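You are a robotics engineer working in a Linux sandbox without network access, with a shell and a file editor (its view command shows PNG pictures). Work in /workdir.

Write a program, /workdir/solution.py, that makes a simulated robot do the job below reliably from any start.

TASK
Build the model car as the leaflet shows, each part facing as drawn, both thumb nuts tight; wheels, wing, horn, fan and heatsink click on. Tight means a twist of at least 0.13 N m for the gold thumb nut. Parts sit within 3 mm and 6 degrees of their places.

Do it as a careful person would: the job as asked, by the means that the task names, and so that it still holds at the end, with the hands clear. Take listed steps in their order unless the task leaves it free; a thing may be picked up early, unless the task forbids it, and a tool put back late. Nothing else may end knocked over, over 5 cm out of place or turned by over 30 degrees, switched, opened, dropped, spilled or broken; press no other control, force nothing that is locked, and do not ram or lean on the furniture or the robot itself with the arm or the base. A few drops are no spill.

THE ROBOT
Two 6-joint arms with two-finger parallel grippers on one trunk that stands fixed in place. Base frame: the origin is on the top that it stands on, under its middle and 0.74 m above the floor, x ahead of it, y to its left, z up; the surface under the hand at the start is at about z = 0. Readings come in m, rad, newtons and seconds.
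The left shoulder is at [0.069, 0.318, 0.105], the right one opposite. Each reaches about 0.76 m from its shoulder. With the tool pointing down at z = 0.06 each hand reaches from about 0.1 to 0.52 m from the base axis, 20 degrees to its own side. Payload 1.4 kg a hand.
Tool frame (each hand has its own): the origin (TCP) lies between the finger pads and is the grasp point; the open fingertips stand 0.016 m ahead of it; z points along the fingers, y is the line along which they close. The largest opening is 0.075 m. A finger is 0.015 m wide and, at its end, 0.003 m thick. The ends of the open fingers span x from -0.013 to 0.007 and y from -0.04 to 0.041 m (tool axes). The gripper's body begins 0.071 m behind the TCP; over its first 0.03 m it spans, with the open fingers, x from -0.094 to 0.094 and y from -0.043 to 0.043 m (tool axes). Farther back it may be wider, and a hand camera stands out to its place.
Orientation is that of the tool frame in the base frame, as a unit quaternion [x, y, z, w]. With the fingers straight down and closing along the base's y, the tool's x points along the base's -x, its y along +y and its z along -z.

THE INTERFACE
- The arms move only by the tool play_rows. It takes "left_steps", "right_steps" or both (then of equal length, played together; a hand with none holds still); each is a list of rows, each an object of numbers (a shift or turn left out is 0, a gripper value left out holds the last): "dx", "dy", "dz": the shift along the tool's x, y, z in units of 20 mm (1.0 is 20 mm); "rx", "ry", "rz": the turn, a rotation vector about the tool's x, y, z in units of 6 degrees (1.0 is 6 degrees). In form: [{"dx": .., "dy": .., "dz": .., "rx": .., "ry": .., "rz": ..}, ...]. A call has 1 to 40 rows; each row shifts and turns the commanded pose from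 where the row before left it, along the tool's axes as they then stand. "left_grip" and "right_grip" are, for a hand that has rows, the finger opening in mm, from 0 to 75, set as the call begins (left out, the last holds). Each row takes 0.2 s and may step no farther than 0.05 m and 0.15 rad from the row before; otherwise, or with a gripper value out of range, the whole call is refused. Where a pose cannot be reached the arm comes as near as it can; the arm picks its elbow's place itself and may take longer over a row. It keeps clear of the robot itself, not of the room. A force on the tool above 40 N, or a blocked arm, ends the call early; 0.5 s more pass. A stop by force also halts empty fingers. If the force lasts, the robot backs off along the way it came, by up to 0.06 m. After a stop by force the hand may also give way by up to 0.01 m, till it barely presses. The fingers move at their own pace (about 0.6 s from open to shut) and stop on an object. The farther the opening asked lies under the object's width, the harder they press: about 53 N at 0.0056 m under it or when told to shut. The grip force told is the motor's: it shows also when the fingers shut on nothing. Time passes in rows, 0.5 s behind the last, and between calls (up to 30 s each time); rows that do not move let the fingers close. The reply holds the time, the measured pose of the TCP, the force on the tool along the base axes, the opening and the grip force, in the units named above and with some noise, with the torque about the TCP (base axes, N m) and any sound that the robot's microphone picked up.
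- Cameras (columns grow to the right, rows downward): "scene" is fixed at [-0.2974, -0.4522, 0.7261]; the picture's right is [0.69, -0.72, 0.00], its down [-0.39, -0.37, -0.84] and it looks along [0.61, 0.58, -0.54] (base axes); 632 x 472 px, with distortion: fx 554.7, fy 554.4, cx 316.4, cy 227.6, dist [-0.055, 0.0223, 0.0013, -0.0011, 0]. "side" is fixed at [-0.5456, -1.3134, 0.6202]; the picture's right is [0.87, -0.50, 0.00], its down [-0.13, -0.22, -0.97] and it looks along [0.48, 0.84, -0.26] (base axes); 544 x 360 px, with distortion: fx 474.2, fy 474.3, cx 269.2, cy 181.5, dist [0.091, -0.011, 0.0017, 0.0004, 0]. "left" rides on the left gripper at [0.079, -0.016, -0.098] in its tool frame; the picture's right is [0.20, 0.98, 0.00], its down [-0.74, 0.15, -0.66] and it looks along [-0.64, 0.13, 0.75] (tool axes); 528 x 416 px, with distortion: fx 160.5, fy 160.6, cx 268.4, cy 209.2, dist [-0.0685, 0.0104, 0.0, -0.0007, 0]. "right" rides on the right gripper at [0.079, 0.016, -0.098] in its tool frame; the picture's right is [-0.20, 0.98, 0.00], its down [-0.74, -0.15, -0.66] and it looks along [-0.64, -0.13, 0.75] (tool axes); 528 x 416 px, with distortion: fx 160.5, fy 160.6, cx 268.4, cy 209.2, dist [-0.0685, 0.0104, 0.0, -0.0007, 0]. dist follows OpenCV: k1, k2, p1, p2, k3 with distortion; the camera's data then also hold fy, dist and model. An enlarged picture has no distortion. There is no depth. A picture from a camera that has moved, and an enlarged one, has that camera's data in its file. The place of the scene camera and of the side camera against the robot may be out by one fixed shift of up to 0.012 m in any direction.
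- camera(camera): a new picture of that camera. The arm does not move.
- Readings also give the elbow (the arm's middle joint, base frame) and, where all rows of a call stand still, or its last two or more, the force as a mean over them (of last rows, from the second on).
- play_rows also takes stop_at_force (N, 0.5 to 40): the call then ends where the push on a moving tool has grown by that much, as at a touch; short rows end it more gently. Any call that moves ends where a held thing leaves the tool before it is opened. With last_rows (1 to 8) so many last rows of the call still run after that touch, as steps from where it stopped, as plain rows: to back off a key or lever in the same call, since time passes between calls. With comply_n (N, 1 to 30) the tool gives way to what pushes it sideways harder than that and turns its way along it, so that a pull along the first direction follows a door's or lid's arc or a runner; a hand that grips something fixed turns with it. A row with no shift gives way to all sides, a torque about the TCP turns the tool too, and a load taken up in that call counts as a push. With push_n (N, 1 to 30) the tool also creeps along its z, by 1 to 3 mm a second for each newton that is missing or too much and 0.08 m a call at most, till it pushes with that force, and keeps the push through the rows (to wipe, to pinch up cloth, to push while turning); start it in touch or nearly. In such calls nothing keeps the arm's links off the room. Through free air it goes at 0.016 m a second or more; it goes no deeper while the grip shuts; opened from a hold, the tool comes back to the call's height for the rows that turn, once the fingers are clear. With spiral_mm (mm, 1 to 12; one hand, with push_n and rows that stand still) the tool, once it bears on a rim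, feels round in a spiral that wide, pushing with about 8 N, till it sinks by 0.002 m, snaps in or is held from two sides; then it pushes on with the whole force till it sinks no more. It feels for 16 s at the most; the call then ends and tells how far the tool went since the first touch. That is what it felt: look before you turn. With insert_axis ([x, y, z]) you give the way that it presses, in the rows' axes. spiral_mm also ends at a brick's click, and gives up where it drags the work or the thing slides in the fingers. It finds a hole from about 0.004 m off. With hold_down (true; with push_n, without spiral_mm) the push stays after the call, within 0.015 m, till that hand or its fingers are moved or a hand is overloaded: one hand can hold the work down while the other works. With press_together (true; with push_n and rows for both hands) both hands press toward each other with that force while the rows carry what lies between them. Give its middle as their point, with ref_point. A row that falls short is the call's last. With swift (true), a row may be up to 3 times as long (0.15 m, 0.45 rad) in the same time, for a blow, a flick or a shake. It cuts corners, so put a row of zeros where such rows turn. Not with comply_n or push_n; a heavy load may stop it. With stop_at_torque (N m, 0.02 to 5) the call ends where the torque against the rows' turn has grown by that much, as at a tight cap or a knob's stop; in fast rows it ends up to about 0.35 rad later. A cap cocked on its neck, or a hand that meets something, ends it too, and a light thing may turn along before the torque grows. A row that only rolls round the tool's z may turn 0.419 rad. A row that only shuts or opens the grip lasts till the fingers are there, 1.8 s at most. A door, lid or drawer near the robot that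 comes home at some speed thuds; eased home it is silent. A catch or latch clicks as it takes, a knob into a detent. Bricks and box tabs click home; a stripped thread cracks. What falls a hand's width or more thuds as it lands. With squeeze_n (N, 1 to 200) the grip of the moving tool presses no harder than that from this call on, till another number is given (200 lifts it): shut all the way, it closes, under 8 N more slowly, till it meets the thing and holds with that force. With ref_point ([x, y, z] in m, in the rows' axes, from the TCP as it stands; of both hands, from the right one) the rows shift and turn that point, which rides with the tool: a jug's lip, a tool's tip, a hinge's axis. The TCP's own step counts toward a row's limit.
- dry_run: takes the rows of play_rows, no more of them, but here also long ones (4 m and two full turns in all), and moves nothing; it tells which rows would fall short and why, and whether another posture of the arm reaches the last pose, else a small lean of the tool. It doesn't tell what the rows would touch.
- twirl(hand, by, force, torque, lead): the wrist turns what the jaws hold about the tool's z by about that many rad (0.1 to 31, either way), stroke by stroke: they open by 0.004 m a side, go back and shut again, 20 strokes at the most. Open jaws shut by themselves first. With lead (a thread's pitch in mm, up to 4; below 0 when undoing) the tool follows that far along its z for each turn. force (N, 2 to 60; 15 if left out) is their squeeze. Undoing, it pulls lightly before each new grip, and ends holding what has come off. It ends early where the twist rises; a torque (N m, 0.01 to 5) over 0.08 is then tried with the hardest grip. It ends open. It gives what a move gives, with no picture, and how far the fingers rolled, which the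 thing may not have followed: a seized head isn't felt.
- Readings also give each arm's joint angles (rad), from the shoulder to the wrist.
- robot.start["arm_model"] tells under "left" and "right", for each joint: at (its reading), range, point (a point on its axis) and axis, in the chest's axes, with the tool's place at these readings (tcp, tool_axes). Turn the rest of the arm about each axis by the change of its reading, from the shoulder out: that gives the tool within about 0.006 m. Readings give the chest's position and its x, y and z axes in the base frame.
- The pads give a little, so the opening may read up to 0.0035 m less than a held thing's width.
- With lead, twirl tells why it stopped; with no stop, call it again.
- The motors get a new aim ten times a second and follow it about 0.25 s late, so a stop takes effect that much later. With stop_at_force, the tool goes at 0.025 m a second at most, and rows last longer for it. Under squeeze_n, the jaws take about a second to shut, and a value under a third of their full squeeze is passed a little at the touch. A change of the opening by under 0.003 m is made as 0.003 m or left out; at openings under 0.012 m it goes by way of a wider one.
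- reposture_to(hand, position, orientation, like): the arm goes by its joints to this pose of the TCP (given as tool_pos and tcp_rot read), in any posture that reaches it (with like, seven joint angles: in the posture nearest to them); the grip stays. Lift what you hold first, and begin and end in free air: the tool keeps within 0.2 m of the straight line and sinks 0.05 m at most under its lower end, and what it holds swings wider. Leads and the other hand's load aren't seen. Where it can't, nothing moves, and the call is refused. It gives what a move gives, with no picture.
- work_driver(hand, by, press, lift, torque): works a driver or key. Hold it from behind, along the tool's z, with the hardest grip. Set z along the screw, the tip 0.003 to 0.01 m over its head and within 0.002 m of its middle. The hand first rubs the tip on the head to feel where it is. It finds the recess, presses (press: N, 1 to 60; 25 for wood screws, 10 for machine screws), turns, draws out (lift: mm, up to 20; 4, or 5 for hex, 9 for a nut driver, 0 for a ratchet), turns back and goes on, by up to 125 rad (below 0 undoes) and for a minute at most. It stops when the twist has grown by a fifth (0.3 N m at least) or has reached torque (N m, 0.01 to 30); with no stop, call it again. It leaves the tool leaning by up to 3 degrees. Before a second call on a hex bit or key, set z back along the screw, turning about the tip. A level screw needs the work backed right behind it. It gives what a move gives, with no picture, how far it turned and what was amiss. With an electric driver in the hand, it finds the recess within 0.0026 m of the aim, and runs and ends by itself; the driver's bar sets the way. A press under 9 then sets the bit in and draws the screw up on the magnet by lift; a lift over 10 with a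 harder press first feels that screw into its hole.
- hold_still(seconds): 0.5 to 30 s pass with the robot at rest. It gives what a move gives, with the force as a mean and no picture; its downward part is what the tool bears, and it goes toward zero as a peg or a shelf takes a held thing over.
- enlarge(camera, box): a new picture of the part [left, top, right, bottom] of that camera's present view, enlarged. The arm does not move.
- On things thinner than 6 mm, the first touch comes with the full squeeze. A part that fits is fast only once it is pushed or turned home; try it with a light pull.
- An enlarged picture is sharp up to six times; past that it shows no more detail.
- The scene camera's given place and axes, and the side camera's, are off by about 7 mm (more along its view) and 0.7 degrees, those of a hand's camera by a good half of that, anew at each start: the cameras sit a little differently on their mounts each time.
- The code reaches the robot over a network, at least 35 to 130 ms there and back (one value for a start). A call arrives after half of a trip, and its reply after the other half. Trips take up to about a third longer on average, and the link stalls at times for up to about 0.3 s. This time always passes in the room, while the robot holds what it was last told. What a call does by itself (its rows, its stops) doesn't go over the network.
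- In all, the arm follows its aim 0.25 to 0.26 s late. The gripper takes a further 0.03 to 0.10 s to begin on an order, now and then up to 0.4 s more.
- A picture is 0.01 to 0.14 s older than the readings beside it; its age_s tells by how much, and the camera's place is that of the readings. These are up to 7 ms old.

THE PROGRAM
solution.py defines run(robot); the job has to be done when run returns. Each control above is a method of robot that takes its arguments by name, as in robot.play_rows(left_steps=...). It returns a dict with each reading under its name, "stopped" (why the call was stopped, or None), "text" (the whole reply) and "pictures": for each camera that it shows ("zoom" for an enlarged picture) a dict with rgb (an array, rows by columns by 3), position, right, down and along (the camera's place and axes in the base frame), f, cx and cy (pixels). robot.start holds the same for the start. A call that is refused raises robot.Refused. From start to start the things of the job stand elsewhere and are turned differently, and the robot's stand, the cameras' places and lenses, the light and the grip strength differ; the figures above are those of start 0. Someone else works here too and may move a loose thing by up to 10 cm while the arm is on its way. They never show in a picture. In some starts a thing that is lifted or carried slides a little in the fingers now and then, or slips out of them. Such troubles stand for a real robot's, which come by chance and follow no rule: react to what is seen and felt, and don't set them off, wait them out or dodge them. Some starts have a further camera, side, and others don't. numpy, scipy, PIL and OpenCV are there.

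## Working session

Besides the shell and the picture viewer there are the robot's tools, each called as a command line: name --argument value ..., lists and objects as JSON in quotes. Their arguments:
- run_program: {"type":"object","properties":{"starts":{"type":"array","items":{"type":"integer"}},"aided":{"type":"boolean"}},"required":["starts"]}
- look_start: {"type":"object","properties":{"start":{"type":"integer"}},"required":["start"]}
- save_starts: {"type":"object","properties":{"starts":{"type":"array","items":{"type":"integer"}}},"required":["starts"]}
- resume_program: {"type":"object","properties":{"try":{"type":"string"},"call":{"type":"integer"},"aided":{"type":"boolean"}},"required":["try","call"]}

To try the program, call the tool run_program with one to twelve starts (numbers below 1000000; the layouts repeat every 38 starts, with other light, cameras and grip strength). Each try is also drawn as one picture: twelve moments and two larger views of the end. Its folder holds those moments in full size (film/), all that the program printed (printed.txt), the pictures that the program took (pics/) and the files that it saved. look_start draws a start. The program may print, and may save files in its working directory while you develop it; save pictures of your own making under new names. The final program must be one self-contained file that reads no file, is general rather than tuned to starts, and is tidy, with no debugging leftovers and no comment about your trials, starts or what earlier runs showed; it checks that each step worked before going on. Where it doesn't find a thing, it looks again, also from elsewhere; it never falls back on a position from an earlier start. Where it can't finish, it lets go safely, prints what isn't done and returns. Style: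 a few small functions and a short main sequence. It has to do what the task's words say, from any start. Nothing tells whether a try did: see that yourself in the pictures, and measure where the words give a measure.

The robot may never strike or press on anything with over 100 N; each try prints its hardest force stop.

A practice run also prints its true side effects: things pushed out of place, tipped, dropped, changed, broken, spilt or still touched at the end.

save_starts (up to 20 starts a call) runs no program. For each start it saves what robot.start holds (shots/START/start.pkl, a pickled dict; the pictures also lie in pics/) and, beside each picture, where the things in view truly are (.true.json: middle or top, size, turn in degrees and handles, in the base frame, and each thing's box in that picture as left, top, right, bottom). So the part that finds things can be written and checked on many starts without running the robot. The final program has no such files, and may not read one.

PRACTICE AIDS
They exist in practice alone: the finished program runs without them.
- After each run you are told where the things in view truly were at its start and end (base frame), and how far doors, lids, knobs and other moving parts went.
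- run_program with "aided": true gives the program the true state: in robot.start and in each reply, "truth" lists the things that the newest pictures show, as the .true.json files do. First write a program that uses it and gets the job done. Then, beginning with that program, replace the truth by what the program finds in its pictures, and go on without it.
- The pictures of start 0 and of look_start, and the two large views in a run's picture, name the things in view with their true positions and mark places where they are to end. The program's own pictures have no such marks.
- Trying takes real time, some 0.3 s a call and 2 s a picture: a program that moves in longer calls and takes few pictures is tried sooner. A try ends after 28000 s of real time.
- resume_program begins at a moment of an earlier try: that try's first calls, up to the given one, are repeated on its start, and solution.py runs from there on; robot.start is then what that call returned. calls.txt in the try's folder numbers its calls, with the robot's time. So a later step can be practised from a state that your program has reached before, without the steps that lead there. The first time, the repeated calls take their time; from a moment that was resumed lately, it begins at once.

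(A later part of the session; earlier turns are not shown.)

```bash
cd /workdir; cat dev/src/50_arm* dev/src/60_cell*
```

```text
# ---------------------------------------------------------------- the arms

FINGER = [(16, -1, 7, -0.2, 2.9), (-7.2, -24.5, 6, 0.3, 7.1), (-55.6, -69, 7.8, 3.9, 25.3)]  # z, x from, x to, y from, y to
PALM = box(-44, 0, 104, 118, -86, -56, "skip") + rod(-44, 0, 32, -185, -86, "skip")
WRIST_BALLS = np.array([(-65, 0, 0, 46), (0, 0, -20, 42), (-40, 0, -60, 46), (0, 0, -74, 48)])
FORE_BALLS = np.array([(0, 0, 0, 55), (-35, 0, 45, 55), (-25, 0, 100, 48), (-15, 0, 150, 45), (-8, 0, 200, 45)])
UPPER_BALLS = np.array([(0, 0, 150, 45), (0, 0, 210, 48)])
HOME = np.array([0, -0.6, 1.3, 1.15, 0, 0])
FLAWS = np.r_[25, 20, 10, rad([0.6, 1, 1.5]), 1.5, 1, 2.5, rad([0.5] * 3), rad([0.7, 0.7, 4, 0.8, 2.5]), rad([0.3, 0.2, 0.3, 0.3])]
BASE, HAND, OFFSETS, SAGGING = slice(0, 6), slice(6, 12), slice(12, 17), slice(17, 21)
STIFFNESS = np.array([80, 80, 80, 10, 10, 10])  # N m/rad
DRAG = np.array([2, 6, 4.5, 5, 3.5, 3]) / 1000  # how far friction keeps each joint behind its command
SAG, PLAY, JITTER = rad([0.45, 0.05, 0.3, -0.4]), rad(0.12), spread(0.3, 0.3, 0.3, 0.08, 0.08, 0.08)


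def fingers(opening, paint="skip"):
    rings = [np.array([(x0, y0, z), (x1, y0, z), (x1, y1, z), (x0, y1, z)]) + (0, opening / 2, 0) for z, x0, x1, y0, y1 in FINGER]
    return [Solid(a * (1, side, 1), b * (1, side, 1), paint) for a, b in zip(rings, rings[1:]) for side in (1, -1)]


def hand_balls():
    """Balls that fill the hand: x, y, z, radius, and how each follows the opening."""
    balls = []
    for z in 14.4, 10, 4, -3, -12, -23, -36, -50:
        x0, x1, y0, y1 = (np.interp(-z, -np.array(FINGER)[:, 0], np.array(FINGER)[:, k]) for k in range(1, 5))
        radius = (y1 - y0) / 2
        for x in np.linspace(x0 + radius, x1 - radius, 2 + int((x1 - x0) / (3 * radius + 3))):
            balls += [(x, side * (y0 + radius), z, radius + 0.03 * (14 - z), side / 2) for side in (1, -1)]
    balls += [(x, y, -74, 18, 0) for x in (-83, -57, -32, -7) for y in (-32, 0, 32)]
    balls += [(-44, 0, z, 35, 0) for z in (-105, -140)] + [(83, 0, -103, 22, 0), (50, 0, -118, 19, 0), (15, 0, -118, 19, 0)]
    return np.array(balls)


HAND_BALLS = hand_balls()


def hand_at(opening, balls=HAND_BALLS):
    return balls[:, :3] + np.multiply.outer(opening, np.outer(balls[:, 4], (0, 1, 0)))


def camera_pose(data):
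    pose = shift(*1000 * np.asarray(data["position"]))
    pose[:3, :3] = Rotation.from_matrix(np.c_[data["right"], data["down"], data["along"]]).as_matrix()
    return pose


LIMBS = [Body(solids) for solids in (box(0, 0, 100, 100, -40, UPPER + 50, "skip"), box(-20, 0, 130, 100, -50, FORE + 45, "skip"),
                                     box(-30, 0, 160, 90, -120, 45, "skip"), PALM + fingers(20) + box(50, 0, 110, 70, -135, -80, "skip"))]


class Arm:
    """One arm. Its readings are off, so it keeps a model of its flaws that it learns from pictures of the chassis."""

    def __init__(self, robot, name):
        self.robot, self.name, self.sign = robot, name, np.array([-1, 1, 1, 1, -1, -1] if name == "left" else [1] * 6)
        axes = 1000 * (np.array(robot.start["arm_model"][name]["point"]) + robot.start["chest position"])
        self.foot = self.base = shift(*axes[0, :2], axes[1, 2])
        self.trim, self.holding, self.snapped, self.held, self.unsure = HERE, False, False, 0.0, 1.0
        self.q, self.slack, self.load, self.grasp, self.shunned = np.zeros(6), 0.0, None, None, []
        self.take(robot.start)
        self.command, self.opening = self.reading, self.width
        self.mount = inv(self.foot @ self.reading) @ camera_pose(robot.start["pictures"][name])
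        self.lens = {key: value for key, value in robot.start["pictures"][name].items()}
        self.flaws, self.doubt, self.sightings = np.zeros(len(FLAWS)), np.diag(FLAWS ** 2), []
        self.belief = self.flaws, inv(self.doubt)
        self.balls = HAND_BALLS.copy()
        self.balls[-3:, 1] = self.mount[1, 3] * np.array([1, 0.6, 0.3])

    def take(self, reply):
        """Takes over the readings of a reply."""
        angles = (np.array(reply[self.name + "_joint angles"])[[0, 1, 3, 4, 5, 6]] - [0, 0, 0, 0, np.pi / 2, 0]) * self.sign
        self.reading = links(angles)[3]
        self.reading[:3, 3] = 1000 * np.array(reply[self.name + "_tool_pos"]) - self.foot[:3, 3]
        q = solve(self.reading)
        q = q if np.abs(q - angles).max() < 0.004 else angles
        self.slack, self.q = np.clip(self.slack - (q[0] - self.q[0]), -PLAY, PLAY), q
        self.reply, self.width = reply, 1000 * reply[self.name + "_width"]
        for sound in re.findall(r"\b(snap|pop)\b", reply.get("text", "")):
            self.snapped = sound == "snap"

    # ---- where things truly are

    @staticmethod
    def errors(q, flaws):
        """True joint angles less their readings: fixed offsets, and the sag under the arm's weight."""
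        upper, fore, wrist, tool = links(q)
        elbow, heel, hand = (norm(frame[..., :2, 3], axis=-1) for frame in (fore, wrist @ shift(z=-WRIST), tool @ shift(-44, 0, -90)))
        loads = np.stack([(hand + 0.8 * heel + 0.8 * elbow) / 1000, (hand + 0.8 * heel - 1.8 * elbow) / 500, (hand - heel) / 150,
                          np.sin(q[..., 4])], -1)
        return np.r_[0, flaws[OFFSETS]] + loads * (SAG + flaws[SAGGING]) @ np.eye(4, 6, 1)

    def frames(self, q, flaws=None):
        """The links and the tool in the world, at these readings."""
        flaws = self.flaws if flaws is None else flaws
        *frames, tool = (self.trim @ self.base @ motion(flaws[BASE]) @ frame for frame in links(q + self.errors(q, flaws)))
        return *frames, tool @ motion(flaws[HAND])

    def joints(self, tool, margin=0.01):
        """The readings at which the tool is truly at these poses; NaN where it can't get."""
        true = solve(inv(self.trim @ self.base @ motion(self.flaws[BASE])) @ tool @ inv(motion(self.flaws[HAND])))
        q = true - self.errors(true - np.r_[0, self.flaws[OFFSETS]], self.flaws)
        return np.where(((q > LOWEST + margin) & (q < HIGHEST - margin)).all(-1, keepdims=True), q, np.nan)

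    def nearest(self, tool):
        """The readings that bring the tool to a pose or, if that is just out of reach, close to it."""
        q = self.joints(tool, -0.25)
        if not np.isnan(q[0]):
            found = least_squares(lambda q: step_of(inv(tool) @ self.frames(q)[3]) * (1, 1, 1, 50, 50, 50),
                                  np.clip(q, LOWEST + 0.011, HIGHEST - 0.011), bounds=(LOWEST + 0.01, HIGHEST - 0.01), max_nfev=8)
            if norm(found.fun) < 6:
                return found.x
        raise Trouble(f"the {self.name} arm can't reach that far")

    @property
    def posture(self):
        return self.q + [self.slack, 0, 0, 0, 0, 0]

    @property
    def tool(self):
        return self.frames(self.posture)[3]

    def sensitivity(self, q):
        """How each flaw moves the camera, in the world's axes."""
        back = inv(self.frames(q)[3])
        return np.stack([step_of(self.frames(q, self.flaws + 1e-4 * probe)[3] @ back) / 1e-4 for probe in np.eye(len(FLAWS))], -1)

    def camera_doubt(self):
        slopes, to_world = self.sensitivity(self.posture), adjoint(self.tool @ self.mount)
        return slopes @ self.doubt @ slopes.T + to_world @ JITTER @ to_world.T

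    def learn(self, camera, told):
        """Adds where a picture shows the camera to be, and fits the flaws to all such pictures."""
        self.trim, to_world = HERE, adjoint(camera)
        self.sightings.append((self.posture, camera, inv(inv(told + 1e-9 * np.eye(6)) + to_world @ JITTER @ to_world.T)))
        postures, cameras, trusts = (np.array(column) for column in zip(*self.sightings))
        slopes, (believed, trust) = self.sensitivity(postures), self.belief
        for round_ in range(4):
            misses = step_of(cameras @ inv(self.frames(postures)[3] @ self.mount))
            weights = trusts / (1 + np.einsum("ni,nij,nj->n", misses, trusts, misses) / 12 * (round_ > 0))[:, None, None]
            weighted = slopes.swapaxes(1, 2) @ weights
            self.doubt = inv((weighted @ slopes).sum(0) + trust)
            self.flaws = self.flaws + self.doubt @ (np.einsum("nij,nj->i", weighted, misses) - trust @ (self.flaws - believed))
        self.trim = camera @ inv(self.tool @ self.mount)

    def allow_for_play(self, times=1):
        """Sums up the pictures so far, and allows that the chassis has since shifted on its stand."""
        into_base = adjoint(inv(self.base))
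        self.doubt[BASE, BASE] += times ** 2 * into_base @ spread(0.7, 1.2, 0, 0, 0, 0.25) @ into_base.T
        self.belief, self.sightings = (self.flaws, inv(self.doubt)), []

    def room(self, q, scene, opening, load=np.zeros((0, 3))):
        """How far each ball of the hand, of its load (points in the tool's frame) and of the arm stays from a scene."""
        upper, fore, wrist, tool = self.frames(q)
        groups = [(tool, hand_at(opening, self.balls), self.balls[:, 3]), (tool, load, np.full(load.shape[-2], 0.5))]
        groups += [(frame, balls[:, :3], balls[:, 3]) for frame, balls in ((wrist, WRIST_BALLS), (fore, FORE_BALLS), (upper, UPPER_BALLS))]
        centres = np.concatenate([carry(frame, points) for frame, points, _ in groups], -2)
        radii, held = np.concatenate([radii for _, _, radii in groups]), len(self.balls) + load.shape[-2]
        room = clearance(scene, centres, radii)
        local = carry(inv(upper), centres[..., :held, :])
        local[..., 2] -= np.clip(local[..., 2], 0, UPPER)
        room[..., :held] = np.minimum(room[..., :held], norm(local, axis=-1) - radii[:held] - np.where(radii[:held] < 15, 56, 44))
        return room

    def cargo(self):
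        return carry(inv(self.grasp), self.load.skin) if self.load else np.zeros((0, 3))

    def bulk(self):
        """The arm where it rests while the other one works."""
        return zip(LIMBS, self.frames(self.q if self.holding else HOME))

    def hand(self):
        """What the hand hides from its own camera."""
        return Body(fingers(self.width) + PALM), self.tool

    # ---- moving

    def rows(self, poses):
        steps = step_of(inv(np.r_[[self.command], poses[:-1]]) @ poses) / np.repeat([20, rad(6)], 3)
        return {self.name + "_steps": [dict(zip(("dx", "dy", "dz", "rx", "ry", "rz"), map(float, step))) for step in steps]}

    def allows(self, tool):
        """Whether the robot's own guard lets the hand come to a pose."""
        q = self.joints(tool)
        above = np.r_[q[0], HOME[1:]]
        postures = np.r_[np.linspace(self.q, above, 9)[1:], np.linspace(above, q, 9)[1:]]
        return "last pose" not in self.robot.dry_run(**self.rows(links(postures)[3]))["text"]

    def play(self, postures, grip=None, **options):
        """Plays rows through these readings. Tells whether they all ran."""
        poses = links(np.array(postures))[3] if len(postures) else self.command[None]
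        if grip is not None:
            self.opening = options[self.name + "_grip"] = float(np.clip(grip, 0, 75))
        for chunk in np.array_split(poses, 1 + (len(poses) - 1) // 40):
            before = self.q  #DEV
            self.take(self.robot.play_rows(**self.rows(chunk), **options))
            self.command = chunk[-1]
            note_reply(self, options, before, chunk)  #DEV
            halted = self.reply["stopped"] or "out of reach" in self.reply["text"]
            if halted:
                self.command = self.reading
            if self.load and self.width < self.held / 2:
                part, self.load = self.load, None
                part.lose(self.tool[:3, 3])
                raise Trouble(f"the {part.name} has slipped out of the fingers")
            if halted:
                return False
        return True

    def through(self, corners):
        """Postures, a row apart, that lead by the joints from the command through these corners."""
        postures, last = [], solve(self.command)
        for corner in corners:
            samples = links(np.linspace(last, corner, 11))[3]
            far, turned = gap(samples[:-1], samples[1:])
            count = 1 + int(10 * max(far.max() / 32, turned.max() / 7.5))
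            postures += [*np.linspace(last, corner, count + 1)[1:], corner]
            last = corner
        return postures

    def swing(self, corners, grip=None):
        self.trim = HERE
        if not self.play(self.through(corners)[:-1], grip):
            raise Trouble(f"the {self.name} arm was stopped on its way")
        self.restate(self.command)

    def loaded(self, q, spot, force):
        """The command at which the soft joints, held at a posture, press a spot of the tool's frame with just that force."""
        points = carry(self.frames(q + np.eye(7, 6, -1) / 1000)[3], [spot])[:, 0]
        return np.clip(q + (points[1:] - points[0]) @ force / STIFFNESS, LOWEST + 0.01, HIGHEST - 0.01)

    def bear(self, point, force):
        return self.play(self.through([self.loaded(self.q, carry(inv(self.tool), [point])[0], force)]))

    def restate(self, command):
        """Gives a pose close by outright: rows only add to the last command, and a push or a stop shifts that."""
        pose = self.foot @ command
        try:
            self.take(self.robot.reposture_to(hand=self.name, position=list(pose[:3, 3] / 1000), like=self.reply[self.name + "_joint angles"],
                                              orientation=list(Rotation.from_matrix(pose[:3, :3]).as_quat())))
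            self.command = command
        except self.robot.Refused as refusal:
            log("  REFUSED", refusal)  #DEV
            self.command = self.reading

    def steps(self, goal, pace):
        """Poses of the tool along a straight line to a goal."""
        start = self.tool
        far, turned = gap(start, goal)
        return start @ motion(np.linspace(0, step_of(inv(start) @ goal), 2 + int(max(far / pace, turned / 4)))[1:])

    def line(self, goal, pace):
        tools = self.steps(goal, pace)
        return np.array([self.nearest(tool) if np.isnan(q[0]) else q for tool, q in zip(tools, self.joints(tools))])

    def slide(self, goal, pace=10.0, **options):
        postures = self.line(goal, pace)
        return self.play(postures + DRAG * np.clip((postures[-1] - self.q) / 0.004, -1, 1), **options)

    def settle(self, goal, within=0.5, tries=8, free=(0, 0, 1)):
        """Nudges the command till the joints' friction has let the tool come to a pose; along one way it may be further off."""
        for _ in range(tries):
            miss = (self.tool - goal)[:3, 3]
            note_settle(self, goal)  #DEV
            if norm(miss - 0.6 * (miss @ free) * np.array(free)) < within and gap(self.tool, goal)[1] < 0.6 + within:
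                return
            target = self.line(goal, 100)[-1]
            if not self.play([target + 0.7 * (solve(self.command) - target) + 0.7 * np.clip(target - self.posture, -0.02, 0.02)]):
                return

    def ease(self, goal, pace=9.0):
        """Goes to a pose by stages, so that the hand doesn't stray, nor press on if something is in its way."""
        for tool in self.steps(goal, pace):
            self.slide(tool, 4.5)
            log("    ease", (self.tool - tool)[:3, 3])  #DEV
            if gap(self.tool, tool)[0] > 5.5:
                raise Trouble(f"something is in the way of the {self.name} hand")
            self.settle(tool, 1.2, 2, (0, 0, 0))

    def grip(self, opening, **options):
        self.play([], opening, **options)

    # ---- seeing

    def picture(self, point=None, radius=None):
        """A picture from the hand; with a point, an enlarged one of the ball round it."""
        camera = self.tool @ self.mount
        if point is None:
            return Picture(self.robot.camera(camera=self.name)["pictures"][self.name], camera)
        wide = Picture(self.lens, camera)
        corners = wide.pixels(point + radius * unit(np.array(list(itertools.product((-1, 0, 1), repeat=3)))))
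        zoom = np.clip((wide.size / np.ptp(corners, axis=0)).min(), 1.1, 5)
        corner = np.clip((corners.min(0) + corners.max(0) - wide.size / zoom) / 2, 0, wide.size - wide.size / zoom)
        frame = [int(value) for value in np.r_[corner, corner + wide.size / zoom]]
        return Picture(self.robot.enlarge(camera=self.name, box=frame)["pictures"]["zoom"], camera)

    def find_fingers(self):
        """Corrects the camera's place on the hand by where it sees the open fingers."""
        picture, body = self.picture(carry(self.tool, [(0, 0, -4)])[0], 42), Body(fingers(self.width, "black"))
        backdrop = (Body(box(0, 0, 2000, 2000, 200, 210, "table")), self.tool)
        guesses = [fit(picture, body, self.tool @ shift(*offset), spread(5, 5, 5, 0.03, 0.03, 0.03), [backdrop], (4, 2))[0]
                   for offset in np.r_[5 * np.eye(3), -5 * np.eye(3)]]
        pose, _, share = max((fit(picture, body, guess, spread(2, 2, 2, 0.2, 0.2, 0.2), [backdrop], (1, 1)) for guess in guesses),
                             key=lambda result: result[2])
        log("fingers", self.name, share, step_of(inv(self.tool) @ pose) * DEG); show("fingers", picture, body, pose, [backdrop])  #DEV
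        if share > 0.4:
            self.mount = inv(pose) @ picture.pose
        return share > 0.4


# ---------------------------------------------------------------- the bench as the robot knows it

TRUNK = Body(rod(0, 0, 62, 0, 65, "skip") + rod(0, 0, 40, 65, 700, "skip"))
FOOT = Body(box(-35, 0, 84, 212, 0, 10, "skip") + box(-30, 0, 94, 176, 0, 57, "skip") + box(-28, 0, 100, 70, 0, 108, "skip"))
WORKING = np.array([0, 0.45, 1.3, 1.4, 0, 0])
LIFTS = [(-8, 0, 4), (0, -10, 4), (-16, 0, 8), (-20, 12, 4), (-12, -12, 12), (-30, 10, 10), (-40, 25, 0), (-35, 0, 20)]


class Cell:
    def __init__(self, robot):
        self.robot, self.arms, self.parts = robot, [Arm(robot, "left"), Arm(robot, "right")], kit()
        self.strap = next(part for part in self.parts if part.name == "strap")
        self.random, self.mounts, self.bench, self.rod_rack, self.busy = np.random.default_rng(0), HERE, HERE, HERE, None

    def robot_body(self):
        return [(TRUNK, self.mounts)] + [(FOOT, arm.base @ shift(*arm.flaws[:2], -arm.foot[2, 3])) for arm in self.arms]

    def scene(self, arm, *without):
        """Everything that an arm could run into or that could be in its view, but these parts."""
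        other = self.arms[arm is self.arms[0]]
        parts = [(part.body, part.pose) for part in self.parts if part.pose is not None and part not in without and part is not arm.load]
        return [(TABLE, HERE), (CHASSIS, HERE), (RACKS, self.bench), (ROD_RACK, self.rod_rack), (ROOM, self.bench), *self.robot_body(), *other.bulk(), *parts]

    def view(self, arm, *without):
        """The scene, with the arm's own hand and load."""
        load = [(arm.load.body, arm.tool @ inv(arm.grasp))] if arm.load and arm.load not in without else []
        return self.scene(arm, *without) + [arm.hand()] + load

    def route(self, arm, goal, opening, extra=(), margin=14.0):
        """Postures by which an arm gets to a goal without touching anything; with a smaller margin if it has to be."""
        scene, load = self.scene(arm) + list(extra), arm.cargo()
        ends = np.array([arm.q, goal])
        spare, places = arm.room(ends, scene, opening, load), arm.frames(ends)[3]

        def free(start, end):
            postures = np.linspace(start, end, 3 + int(np.abs(end - start) @ (550, 550, 400, 250, 200, 130) / 20))
            far, turned = gap(places[:, None], arm.frames(postures)[3])
            allowed = np.minimum(spare, spare.min(1, keepdims=True) + 4)[:, None] - 1 + 0.2 * (far + turned)[..., None]
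            return (arm.room(postures, scene, opening, load) > np.minimum(allowed.min(0), margin)).all()

        if free(*ends):
            return [goal]
        trees = [[arm.q]], [[goal]]
        for attempt, side in itertools.product(range(70), (0, 1)):
            if attempt < len(LIFTS):
                path, step = trees[side][0], np.r_[0, rad(LIFTS[attempt]), 0, 0]
            else:
                path = trees[side][self.random.integers(len(trees[side]))]
                step = (HOME - path[-1]) * self.random.uniform(0, 0.5, 6) + self.random.normal(0, 0.15, 6)
            path = path + [np.clip(path[-1] + step, LOWEST + 0.03, HIGHEST - 0.03)]
            if free(*path[-2:]):
                trees[side].append(path)
                for other in sorted(trees[1 - side], key=lambda other: norm(other[-1] - path[-1]))[:4]:
                    if free(path[-1], other[-1]):
                        return (other + path[::-1] if side else path + other[::-1])[1:]
        if margin < 4:
            raise Trouble(f"no free way for the {arm.name} arm")
        return self.route(arm, goal, opening, extra, margin - 5.5)

    def make_way(self, arm):
        """Sends the other arm home, unless it holds the car down."""
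        other = self.arms[arm is self.arms[0]]
        if np.abs(other.q - HOME).max() > 0.1 and not other.holding:
            other.swing(self.route(other, HOME, other.opening))

    def travel(self, arm, goal, opening=None, extra=()):
        self.make_way(arm)
        self.busy, width = arm, arm.width if opening is None else max(arm.width, opening)
        arm.swing(self.route(arm, goal, width, extra), opening)

    def roomy(self, arm, tool, way, opening):
        """The first pose along a way at which the hand and its load are well clear of everything, or else the best."""
        tools = shift(*np.outer(way, range(0, 60, 6))) @ tool
        postures = arm.joints(tools, -0.02)
        count = np.argmax(np.r_[np.isnan(postures[:, 0]), True])
        if not count:
            return tool
        rooms = arm.room(postures[:count], self.scene(arm), opening, arm.cargo()).min(1)
        rooms[np.minimum.accumulate(rooms) < min(1, rooms[0] - 2)] = -np.inf
        return tools[np.argmax(np.minimum(rooms, 13) - np.arange(count) / 9)]

    def approach(self, arm, tool, way, opening=None):
        """Takes the hand to a pose, at last straight against a way."""
        start = self.roomy(arm, tool, way, arm.width if opening is None else opening)
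        self.travel(arm, arm.nearest(start), opening)
        if gap(start, tool)[0] > 1:
            arm.slide(tool)

    def withdraw(self, arm, way):
        goal = self.roomy(arm, arm.tool, way, arm.width)
        if gap(arm.tool, goal)[0] > 1:
            arm.slide(goal)

    def back_off(self, arm):
        """Takes the empty hand away from what it was at: back along its fingers, then up."""
        self.withdraw(arm, -arm.tool[:3, 2])
        self.withdraw(arm, UP)

    def sight(self, arm, picture, roughly=False):
        """Sets a picture's pose right by the chassis in it, and lets the arm learn from that."""
        others, guesses = [entry for entry in self.view(arm) if entry[0] is not CHASSIS], [HERE]
        if roughly:
            eye = picture.pose
            tipped = [eye @ turn("x", angle) @ inv(eye) for angle in rad([0, 3.5, -3.5])[:1 if arm.sightings else 3]]
            guesses += [pose for _, pose in search(picture, CHASSIS, tipped, 20 if arm.sightings else 45, others[:1])]
        doubt = arm.camera_doubt() * 2
        pose, told, share = max((fit(picture, CHASSIS, guess, doubt, others, (3, 2, 1) if roughly else (2, 1)) for guess in guesses),
                                key=lambda result: result[2])
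        log("  sight", arm.name, share, "tcp off", step_of(inv(arm.tool) @ inv(pose) @ arm.tool) * DEG)  #DEV
        if roughly or share < 0.38: show("sight", picture, CHASSIS, pose, others)  #DEV
        if share < 0.38 and not roughly:
            guesses = [HERE] + [pose for _, pose in search(picture, CHASSIS, turn("z", rad([0, -2, 2])), 22, others)]
            pose, told, share = max((fit(picture, CHASSIS, guess, doubt + spread(3, 4, 0, 0, 0, 1), others, (4, 2, 1)) for guess in guesses),
                                    key=lambda result: result[2])
            log("  PUSHED?", share, step_of(pose) * DEG)  #DEV
            if share < 0.45:
                return
            self.follow(shift(*pose[:2, 3]) @ turn("z", step_of(pose)[5]))
        if share > (0.45 if roughly else 0.38):
            picture.pose = inv(pose) @ picture.pose
            arm.learn(picture.pose, told)

    def follow(self, pose):
        """Takes the world frame along with the chassis, which has been pushed to a pose."""
        self.mounts, self.bench, self.rod_rack = inv(pose) @ np.array([self.mounts, self.bench, self.rod_rack])
        for arm in self.arms:
            arm.base = inv(pose) @ arm.base
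            arm.allow_for_play(2)
        for part in self.parts:
            if part.pose is not None and not part.placed:
                part.pose = inv(pose) @ part.pose

    def viewpoints(self, arm, targets, reach, floor, count=25):
        """Free postures, with all of the arm above some floor, from which the hand's camera is aimed at one of these
        points; and which of the points it then sees."""
        draw, n = self.random.uniform, 1500
        aims = targets[self.random.integers(len(targets), size=n)]
        heading = np.arctan2(*(aims - arm.base[:3, 3]).T[1::-1])
        tools = turn("z", heading) @ turn("y", rad(draw(115, 195, n))) @ turn("x", rad(draw(-40, 40, n))) @ turn("z", rad(draw(-100, 100, n)))
        cameras = tools @ arm.mount
        rays = unit(np.c_[draw(-0.3, 0.3, n), draw(-0.8, -0.4, n), np.ones(n)]) * draw(*reach, (n, 1))
        tools[:, :3, 3] = aims - cameras[:, :3, 3] - np.einsum("nij,nj->ni", cameras[:, :3, :3], rays)
        postures = arm.joints(tools)
        postures = postures[~np.isnan(postures[:, 0])][:10 * count]
        scene = self.scene(arm)
        postures = postures[arm.room(postures, scene + [layer(floor)], 75).min(1, initial=20) >= 19][:count]
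        hand, found = Body(fingers(75) + PALM), []
        for q in postures:
            tool = arm.frames(q)[3]
            found.append((q, visible(Picture(arm.lens, tool @ arm.mount), targets, scene + [(hand, tool)], 1.3 * reach[1])))
        return found


def layer(height):
    """The space up to some height, to keep out of while it is not known what lies on the bench."""
    return Body(box(0, 0, 2000, 3000, 0, height, "skip")), HERE


def visible(picture, points, scene, reach):
    rays = points - picture.pose[:3, 3]
    seen = picture.inside(picture.pixels(points), 18) & (norm(rays, axis=1) < reach) & (unit(rays) @ picture.pose[:3, 2] > 0.45)
    seen[seen] = cast(scene, picture.pose[:3, 3], rays[seen])[0] > 0.99
    return seen


def chassis_in(data):
    """Where a picture shows the chassis in the base frame, and how clearly."""
    picture, table = Picture(data, camera_pose(data)), [(TABLE, shift(400))]
    guesses = [shift(x, y) for x in (280, 400) for y in range(-240, 601, 120)]
    found = [entry for guess in guesses for entry in search(picture, CHASSIS, [guess], 70, table)]
    fits = [fit(picture, CHASSIS, pose, spread(12, 12, 6, 0.6, 0.6, 2), table, (3, 2, 1)) for _, pose in sorted(found, key=lambda entry: -entry[0])[:3]]
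    return max(((share, pose) for pose, _, share in fits), key=lambda entry: entry[0], default=(0, HERE))


def get_bearings(cell):
    """Folds the arms, finds the chassis, and lets each arm learn its flaws by looking at it from many postures."""
    share, pose = chassis_in(cell.robot.start["pictures"]["scene"])
    for arm in cell.arms:
        arm.swing([arm.q + rad([0, -12, -2, 0, 0, 0]), np.r_[arm.q[0], HOME[1:]], HOME], 75)
    for camera in cell.robot.start["pictures"]:
        if share < 0.33:
            share, pose = chassis_in(cell.robot.camera(camera=camera)["pictures"][camera])
    log("chassis", share, step_of(pose) * DEG)  #DEV
    if share < 0.33:
        raise Trouble("the chassis is nowhere to be seen")
    cell.mounts = inv(shift(*pose[:2, 3]) @ turn("z", step_of(pose)[5]))
    for arm in cell.arms:
        arm.base = cell.mounts @ arm.foot
    marks = np.array([(x, y, DECK + 9.0) for x in (-45, 0, 45) for y in range(-180, 181, 45)])
    for arm in cell.arms:
        arm.base, steady = cell.mounts @ arm.foot, False
        for _ in range(12):
            floor = 85 if arm.sightings else 125
            views = cell.viewpoints(arm, marks, (190 if arm.sightings else 260, max(330, norm(arm.base[:2, 3]) - 300)), floor)
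            if not views or len(arm.sightings) >= 7:
                break
            q = max(views, key=lambda view: view[1].sum() * min([2.5] + [norm((view[0] - old[0]) * (2, 1, 1, 1, 2, 1)) for old in arm.sightings]))[0]
            cell.travel(arm, q, extra=[layer(floor - 20)])
            steady = steady or arm.find_fingers()
            cell.sight(arm, arm.picture(np.array([0, 0, DECK]), 140), roughly=len(arm.sightings) < 4)
        cell.mounts = shift(*(arm.frames(WORKING)[3] - arm.base @ links(WORKING)[3])[:2, 3]) @ cell.mounts
        log("mounts", step_of(inv(cell.mounts)) * DEG)  #DEV
        log("flaws", arm.name, arm.flaws * np.r_[DEG, DEG, [57.3] * 9])  #DEV
```

```bash
cd /workdir; cat dev/src/70_survey* dev/src/80_plan*
```

```text
# ---------------------------------------------------------------- finding the parts

HUES = dict(red=(338, 368), orange=(8, 30), yellow=(30, 58), lime=(56, 90), green=(90, 175), blue=(190, 245), purple=(252, 320))
TINTS = dict(black="dark", foam="grey", gold="yellow", rotor="orange", **{name: name for name in HUES})
MARKS = dict(rotor=0.08)  # paints that have their tint only in some share of them
NEAR, FAR = np.array([-385, -520, -50]), np.array([345, 510, 200])  # corners of the stretch of bench to be searched
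SIGHT = 330


def tints(rgb):
    """Which of these colours, given as shares of the bench's own, have each tint."""
    hue, saturation, value = np.moveaxis(cv2.cvtColor(rgb.astype(np.float32).reshape(1, -1, 3), cv2.COLOR_RGB2HSV)[0], -1, 0)
    strong = (saturation > 0.38) & (value > 0.12)
    masks = {name: strong & ((hue - low) % 360 < high - low) for name, (low, high) in HUES.items()}
    masks["dark"], masks["grey"] = (value < 0.42) & (saturation < 0.45), (value < 0.62) & (saturation < 0.35)
    return {name: mask.reshape(rgb.shape[:-1]) for name, mask in masks.items()}


def bare_bench(picture, scene):
    """Where a picture should show nothing but the bench. Notes the colour that the bench has there."""
    grid = np.mgrid[1:picture.size[1]:4, 1:picture.size[0]:4][::-1].transpose(1, 2, 0)
    bare = (cast(scene, picture.pose[:3, 3], picture.rays(grid))[1] == "table").reshape(grid.shape[:2])
    bare = cv2.erode(cv2.resize(bare.astype(np.uint8), tuple(picture.size), interpolation=cv2.INTER_NEAREST), np.ones((5, 5))) > 0
    colours = picture.rgb[bare] if bare.sum() > 500 else picture.rgb.reshape(-1, 3)
    picture.white = np.median(colours[colours.sum(1) >= np.median(colours.sum(1))], 0)
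    return bare


def suspects(picture, scene):
    """Sharp blots of colour on the bench that nothing known accounts for: their tint and their place in the picture."""
    bare, found = bare_bench(picture, scene), []
    steep = cv2.morphologyEx(logarithm(picture.tones()), cv2.MORPH_GRADIENT, np.ones((3, 3))).max(2) > 0.2
    for tint, mask in tints(picture.rgb / picture.white).items():
        mask = cv2.morphologyEx((mask & bare & (steep | (tint != "grey"))).astype(np.uint8), cv2.MORPH_CLOSE, np.ones((5, 5) if tint == "grey" else (3, 3)))
        _, _, stats, middles = cv2.connectedComponentsWithStats(mask)
        for area, pixel in zip(stats[1:, cv2.CC_STAT_AREA], middles[1:]):
            point = picture.on_level(pixel, 8)
            far = norm(point - picture.pose[:3, 3])
            size = area * (far / picture.focal[0]) ** 2
            if far < SIGHT and picture.inside(pixel, 10) and not outside(point, NEAR, FAR)[0] and area > 5 and size > (20 if tint in HUES else 120):
                found.append((tint, pixel))
    return sorted(found, key=lambda suspect: suspect[0] not in HUES)


def showing(picture, part, pose, others):
    """Points of a picture at which a part should show, its paint at each, and what share of the part they are."""
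    corners = picture.pixels(carry(pose, part.body.corners))
    grid = np.stack(np.meshgrid(*np.linspace(corners.min(0), corners.max(0), 36).T), -1).reshape(-1, 2)
    eye, rays = picture.pose[:3, 3], picture.rays(grid)
    reach, paints, _ = cast([(part.body, pose)], eye, rays)
    shown = picture.inside(grid) & (reach < cast(others, eye, rays)[0])
    return grid[shown], paints[shown], shown.sum() / max(1, np.isfinite(reach).sum())


def likeness(picture, part, pose, others):
    """How well a picture has a part's colours where they should be; less if little of the part is in view."""
    pixels, paints, share = showing(picture, part, pose, others)
    if len(pixels) < 20:
        return 0.0
    masks = tints(sample(picture.rgb, pixels[None])[0] / picture.white)
    proper = {paint: masks[TINTS[paint]][paints == paint] for paint in TINTS if (paints == paint).sum() > 8}
    least = min((hits.mean() / MARKS.get(paint, 0.3) for paint, hits in proper.items() if len(hits) > 0.03 * len(paints)), default=1)
    plain = np.concatenate([hits for paint, hits in proper.items() if paint not in MARKS] + [[0.5]])
    return plain.mean() * min(1, least) * min(1, 0.4 + share)


def recognise(picture, part, point, radius, others, bonus=0.0):
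    """The likeliest pose of a part that lies near a point of the bench, and how well it matches."""
    yaws = np.arange(0, 359 / len(part.folds), 360 / (24 if part.body.radius < 45 else 48))
    poses = shift(*point[:2]) @ turn("z", rad(yaws)) @ shift(*-part.body.middle[:2])
    best = 0.0, None
    for _, guess in search(picture, part.body, poses, radius, others)[:4]:
        pose, _, share = fit(picture, part.body, guess, spread(4, 4, 1.2, 0.3, 0.3, 8), others, (3, 2, 1), 6)
        if (clearance(others[1:], carry(pose, part.skin), 0) < 0).mean() < 0.2:
            best = max(best, (share * likeness(picture, part, pose, others), pose), key=lambda entry: entry[0])
    return best[0] + bonus, best[1]


def examine(cell, arm):
    """Looks closely at whatever the hand's camera shows that could be a missing part. Gives the picture, and the places
    that are worth another look."""
    wide, leads = arm.picture(), []
    show("wide", wide)  #DEV
    for tint, pixel in suspects(wide, cell.view(arm)):
        parts = {part.name: part for part in cell.parts if part.pose is None and tint in part.tints}.values()
        others, point = cell.view(arm), wide.on_level(pixel, 8)[0]
        if not parts or cast(others, wide.pose[:3, 3], wide.rays(pixel))[1][0] != "table":
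            continue
        picture = arm.picture(point, 20 + 1.2 * max(part.body.radius for part in parts))
        bare_bench(picture, others)
        results = [(*recognise(picture, part, wide.on_level(pixel, part.body.middle[2])[0], 14 + 0.4 * part.body.radius, others), part)
                   for part in parts]
        match, pose, part = max(results, key=lambda result: result[0])
        log("  suspect", tint, point, [(r[2].name, round(float(r[0]), 2)) for r in results], step_of(pose) * DEG if match else ""); show(f"{tint}_{part.name}_{match:.2f}", picture, part.body if match else None, pose, others)  #DEV
        if match > (0.27 if part.tints[0] in HUES else 0.37):
            part.pose = pose
        elif match > 0.15 or tint in HUES:
            leads.append(point)
    return wide, leads


def survey(cell, wanted, near=None):
    """Looks over the bench, first near a point if one is given, till the wanted parts are found."""
    points = np.array([(x, y, 8.0) for x in range(NEAR[0], FAR[0], 20) for y in range(NEAR[1], FAR[1], 20)])
    points = points[clearance([(CHASSIS, HERE), (RACKS, HERE), (ROD_RACK, HERE), (ROOM, HERE), *cell.robot_body()], points, 0) > 2]
    worth = np.where(outside(points, CHASSIS.low, CHASSIS.high) < 30, 3.0, 1.0)
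    if near is not None:
        worth *= 1 + 30 * np.exp(-norm(points - near, axis=1) / 80)
    for _ in range(45):
        if all(part.pose is not None for part in wanted):
            return
        targets = cell.random.choice(len(points), 400, p=worth / worth.sum())
        views = [(seen.sum() * (1 if arm is cell.busy else 0.7), arm, q) for arm in cell.arms
                 for q, seen in cell.viewpoints(arm, points[targets], (120, SIGHT / 1.3), 42, 20)]
        _, arm, q = max(views, key=lambda view: view[0])
        try:
            cell.travel(arm, q, 75, [layer(42)])
        except Trouble:
            continue
        wide, leads = examine(cell, arm)
        seen = visible(wide, points, cell.view(arm), SIGHT - 10)
        log("view", arm.name, seen.sum(), worth[seen].sum() / worth.sum(), (worth > 0.9).sum(), [part.name for part in wanted if part.pose is None])  #DEV
        worth[seen] *= 0.03
        for lead in leads:
            worth[norm(points - lead, axis=1) < 25] *= 12
    if any(part.pose is None for part in wanted[:1]):
        raise Impasse(f"the {wanted[0].name} is nowhere to be seen")


# ---------------------------------------------------------------- choosing grasps

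HARD = 14  # the cost from which a grasp is too tight to rely on
SKEWS = 0, -15, 15, -30, 30, -45, 45, 90


def strain(q):
    """The cost of postures near the ends of the joints' ranges."""
    return 5 * np.exp((0.04 - np.minimum(q - LOWEST, HIGHEST - q)) / 0.06).sum(-1)


def hand_costs(arm, scene, tools, openings, way, wanted=True):
    """What it costs the hand to follow a way (shifts) from each of these poses; infinite where it can't."""
    costs, openings = np.where(wanted, np.zeros(tools.shape[:-2]), np.inf), np.broadcast_to(openings, tools.shape[:-2])
    for offset in along(np.array(way, float), 12):
        live = np.isfinite(costs)
        if not live.any():
            break
        q = arm.joints(shift(*offset) @ tools[live])
        cost, fine = np.full(len(q), np.inf), ~np.isnan(q[:, 0])
        if fine.any():
            room = arm.room(q[fine], scene, openings[live][fine])
            room = (room - np.where(np.arange(room.shape[1]) < arm.balls[:, 4].nonzero()[0].size, 0, 2)).min(1)
            cost[fine] = np.where(room > 0.5, 6 / (np.abs(room) + 0.3) + strain(q[fine]), np.inf)
        costs[live] = np.maximum(costs[live], cost)
    for tool in arm.shunned:
        far, turned = gap(tools, tool)
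        costs += 25 * np.exp(-(far / 20) ** 2 - (turned / 20) ** 2)
    return costs


class Stop:
    """A pose of a part, the way (shifts from that pose) by which it leaves or arrives, and what each grasp costs there."""

    def __init__(self, cell, arm, part, pose, way, slack, wanted=True):
        self.arm, self.pose, self.way = arm, pose, np.array(way, float)
        tools = pose @ part.folds[:, None] @ part.grasps
        costs = hand_costs(arm, cell.scene(arm, part), tools, np.minimum(part.widths + slack, 75), way, wanted)
        self.costs, self.folds, self.tools = costs.min(0), part.folds[costs.argmin(0)], tools[costs.argmin(0), range(len(part.grasps))]


def along(way, spacing):
    return np.concatenate([way[:1]] + [np.linspace(a, b, 2 + int(norm(b - a) / spacing))[1:] for a, b in zip(way, way[1:])])


def ways_out(cell, arm, part, pose):
    """The ways by which a part can be taken off the bench: straight up, or else first sideways."""
    scene, skin = cell.scene(arm, part)[1:], carry(pose, part.skin)
    if part.slot is not None and gap(pose, part.slot)[0] < 8:
        return [[(0, 0, 0), (0, 0, 35)]]

    def free(way):
        room = clearance(scene, skin + along(np.array(way), 5)[:, None], 0)
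        return room.min() > min(2, room[0].min() - 0.5)

    if free([(0, 0, 0), (0, 0, 40)]):
        return [[(0, 0, 0), (0, 0, 40)]]
    sides = [[[(0, 0, 0), (*far * side, 0), (*far * side, 40)] for far in range(10, 120, 10)] for side in turn("z", rad(range(0, 360, 20)))[:, :2, 0]]
    return sorted(filter(None, (next(filter(free, ways), None) for ways in sides)), key=lambda way: norm(way[1]))[:9]


def seat_way(part):
    return np.outer([part.drop, part.entry + 14], part.seat[:3, 2])


def cheapest(part, starts, ends):
    """The best of all moves between these stops: (cost, start, end, number of the grasp)."""
    moves = [(start.costs + end.costs + part.awkward, start, end) for start in starts for end in ends if start.arm is end.arm]
    return min(((costs.min(), start, end, costs.argmin()) for costs, start, end in moves), key=lambda move: move[0], default=(np.inf,))


def departures(cell, part):
    if part.slot is None and part.pose[2, 3] < 6 and part.pose[2, 2] > 0.95:
        part.pose = shift(*part.pose[:2, 3]) @ turn("z", np.arctan2(part.pose[1, 0], part.pose[0, 0]))
    return [Stop(cell, arm, part, part.pose, way, 8) for arm in cell.arms for way in ways_out(cell, arm, part, part.pose)]


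def grasp_cost(cell, part):
    return min([(stop.costs + part.awkward).min() for stop in departures(cell, part)], default=np.inf)


def hemmed_in(cell, part):
    """Whether a part will be hard to get at, once the parts before it are on the car."""
    earlier = {other: other.pose for other in cell.parts[:cell.parts.index(part)]}
    for other in earlier:
        other.pose = other.seat
    cost = grasp_cost(cell, part)
    for other in earlier:
        other.pose = earlier[other]
    return cost > HARD


def discomfort(cell, scene, skin):
    """How badly a thing would lie for the hands: too far off, too near an arm's foot, hemmed in, or under the deck."""
    reach = min(norm(skin.mean(0)[:2] - arm.base[:2, 3]) for arm in cell.arms)
    return max(0, reach - 430, 220 - reach) / 4 + 45 - clearance(scene, np.r_[skin, skin * (1, 1, 0) + DECK * UP], 0, 45.0).min()


def outlets(cell, part, *without):
    """Straight pushes along the bench after which a part lies better; the best first, each with how badly it still lies."""
    scene, skin, found = cell.scene(cell.arms[0], part, *without)[1:], carry(part.pose, part.skin), []
    least, now = min(3, clearance(scene, skin, 0).min() - 0.5), discomfort(cell, scene, skin)
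    for direction in turn("z", rad(np.arange(0, 360, 15)))[:, :3, 0]:
        best = now
        for push in np.outer(range(20, 141, 20), direction):
            if clearance(scene, np.r_[skin + push - 10 * direction, skin + push], 0).min() < least:
                break
            cost = discomfort(cell, scene, skin + push) + norm(push) / 20
            if cost < best - 3:
                best = cost
                found.append((cost, push))
    return sorted(found, key=lambda outlet: outlet[0])


def strokes(cell, part, strap):
    """Ways to push a part along the bench with the strap's edge: the cost, the push, the strap's last pose, and its way."""
    scene, skin = cell.scene(cell.arms[0], part, strap)[1:], carry(part.pose, part.skin)
    for (cost, push), slant, side, beyond in itertools.product(outlets(cell, part, strap), rad([0, -22, 22]), (1, -1), (8, 16, 35)):
        frame = shift(*part.middle[:2], 4) @ turn("z", np.arctan2(push[1], push[0]) + slant)
        pose = frame @ shift(carry(inv(frame), skin)[:, 0].min() - 14, side * (69 - beyond))
        blade, end = carry(pose, strap.skin[strap.skin[:, 2] < 1]), push + 5 * unit(push)
        for entry in np.outer([0, 40, 80, 120], side * frame[:3, 1]):
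            way = np.array([end, 0 * end, entry, entry + 45 * UP])
            if all(clearance(scene, blade + along(leg, 8)[:, None], 0).min() > 2 for leg in (way[2:], way[:3])):
                yield cost + 8 * abs(slant) + 60 / beyond + norm(entry) / 40, push, shift(*end) @ pose, way - end
                break


def plan_stroke(cell, part, strap):
    """The best stroke of the strap against a part: its cost, the push, and the strap's move from where it lies."""
    starts, best = departures(cell, strap), (np.inf,)
    for cost, push, pose, way in sorted(strokes(cell, part, strap), key=lambda stroke: stroke[0]):
        if cost + 6 > best[0]:
            break
        ends = [Stop(cell, start.arm, strap, pose, way, 0, np.isfinite(start.costs)) for start in starts]
        effort, *move = cheapest(strap, starts, ends)
        best = min(best, (cost + effort, push, *move), key=lambda entry: entry[0])
    if np.isfinite(best[0]): log("  stroke", part.name, best[2].arm.name, best[0], "push", best[1], "entry", best[3].way[2] - best[3].way[1], "grasp", strap.grasps[best[4]][:3, 3], best[2].costs[best[4]], best[3].costs[best[4]])  #DEV
    return best


def fingertips(tilts, spins=(0,)):
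    """Poses of the shut hand with the lowest corner of its fingertips at the origin; and how far each leans."""
    rolls, tilts, spins = (rad(np.ravel(grid)) for grid in np.meshgrid(np.arange(0, 360, 15), tilts, spins))
    turns = turn("z", rolls) @ turn("y", np.pi + tilts) @ turn("z", spins)
    corners = np.array([3, 0, 16]) - np.array([4, 2.9, 0]) * np.sign(turns[:, 2, :3].round(3))
    return turns @ shift(*-corners.T), tilts


def plan_drag(cell, part):
    """The best way to draw a part along under a fingertip: its cost, the push, the arm, and its first pose."""
    (tips, tilts), best = fingertips([0, 15, 30, 42, 54, 66], range(0, 360, 20)), (np.inf,)
    half, height = np.minimum(part.body.high, -part.body.low)[:2], 50 - cast([(part.body, HERE)], np.array([0, 2, 50]), -UP[None])[0][0]
    tools = shift(*part.pose[:2, 3], height + 2) @ tips
    for arm in cell.arms:
        scene = cell.scene(arm, part)
        live = np.isfinite(hand_costs(arm, scene, tools, 0, [(0, 0, 0), (0, 0, 20)]))
        for cost, push in outlets(cell, part):
            trail = -unit(push) * min(10, 1 / np.abs(unit(push) @ part.pose[:3, :2] / half).max() - 5)
            costs = cost + 12 * height / half.min() + 2 * tilts + hand_costs(arm, scene, shift(*trail) @ tools, 0, [push + 20 * UP, push, 0 * UP], live)
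            best = min(best, (costs.min(), push, arm, shift(*trail) @ tools[costs.argmin()]), key=lambda entry: entry[0])
            if cost + 3 + 12 * height / half.min() > best[0]:
                break
    if np.isfinite(best[0]): log("  drag", part.name, best[2].name, best[0], "push", best[1], "z", best[3][:3, 2])  #DEV
    return best


def plan(cell, part, aside):
    """The next move for a part: to its seat if its turn has come and that goes well with one grasp, or else to a better place."""
    starts = departures(cell, part)
    ends = [Stop(cell, arm, part, part.seat, seat_way(part), 5, part.final) for arm in cell.arms]
    best = cheapest(part, starts, ends)
    ideal = min((end.costs + part.awkward).min() for end in ends)
    total, draw = np.inf if aside else best[0], cell.random.normal
    log("  direct", part.name, best[0], "ideal", ideal, np.array([min((s.costs + part.awkward).min() for s in starts if s.arm is a) for a in cell.arms if starts]))  #DEV
    for attempt in range(400 * np.isfinite(ideal)):
        if total < ideal + 6 + attempt / 12 and (attempt == 0 or attempt > 25):
            break
        spot = cell.mounts @ shift(draw(290, 90), cell.random.choice([-230, 0, 0, 230]) + draw(0, 90))
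        pose = spot @ turn("z", cell.random.uniform(0, 2 * np.pi)) @ shift(*-part.body.middle[:2])
        if abs(pose[0, 3] + 40) > 330 or clearance(cell.scene(cell.arms[0], part)[1:], carry(pose, part.skin), 0, 30.0).min() < 30:
            continue
        stops = [Stop(cell, arm, part, pose, [(0, 0, 0), (0, 0, 30)], 14,
                      np.isfinite([stop.costs for stop in starts + ends if stop.arm is arm]).any(0)) for arm in cell.arms]
        move = cheapest(part, starts, stops)
        if move[0] / 2 + cheapest(part, stops, ends)[0] + 3 < total:
            total, best = move[0] / 2 + cheapest(part, stops, ends)[0] + 3, move
    if not np.isfinite(total):
        raise Impasse(f"no grasp takes the {part.name} to its seat")
    log("  plan", part.name, best[1].arm.name, "total", total, "seat" if best[2].pose is part.seat else best[2].pose[:2, 3], "way", best[1].way[-1], "width", part.widths[best[3]], "tilt", np.degrees(np.arccos(-part.grasps[best[3]][2, 2])), "awk", part.awkward[best[3]], best[1].costs[best[3]], best[2].costs[best[3]])  #DEV
    return best[1:]


def sound_plan(cell, part, aside):
    """A move at both ends of which the robot's guard lets the hand be."""
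    for _ in range(6):
        start, end, number = plan(cell, part, aside)
        cell.make_way(start.arm)
        barred = [stop.tools[number] for stop in (start, end) if not stop.arm.allows(stop.tools[number])]
        if not barred:
            return start, end, number
        log("  barred")  #DEV
        start.arm.shunned += barred
    raise Trouble(f"the hands can't get at the {part.name}")
```

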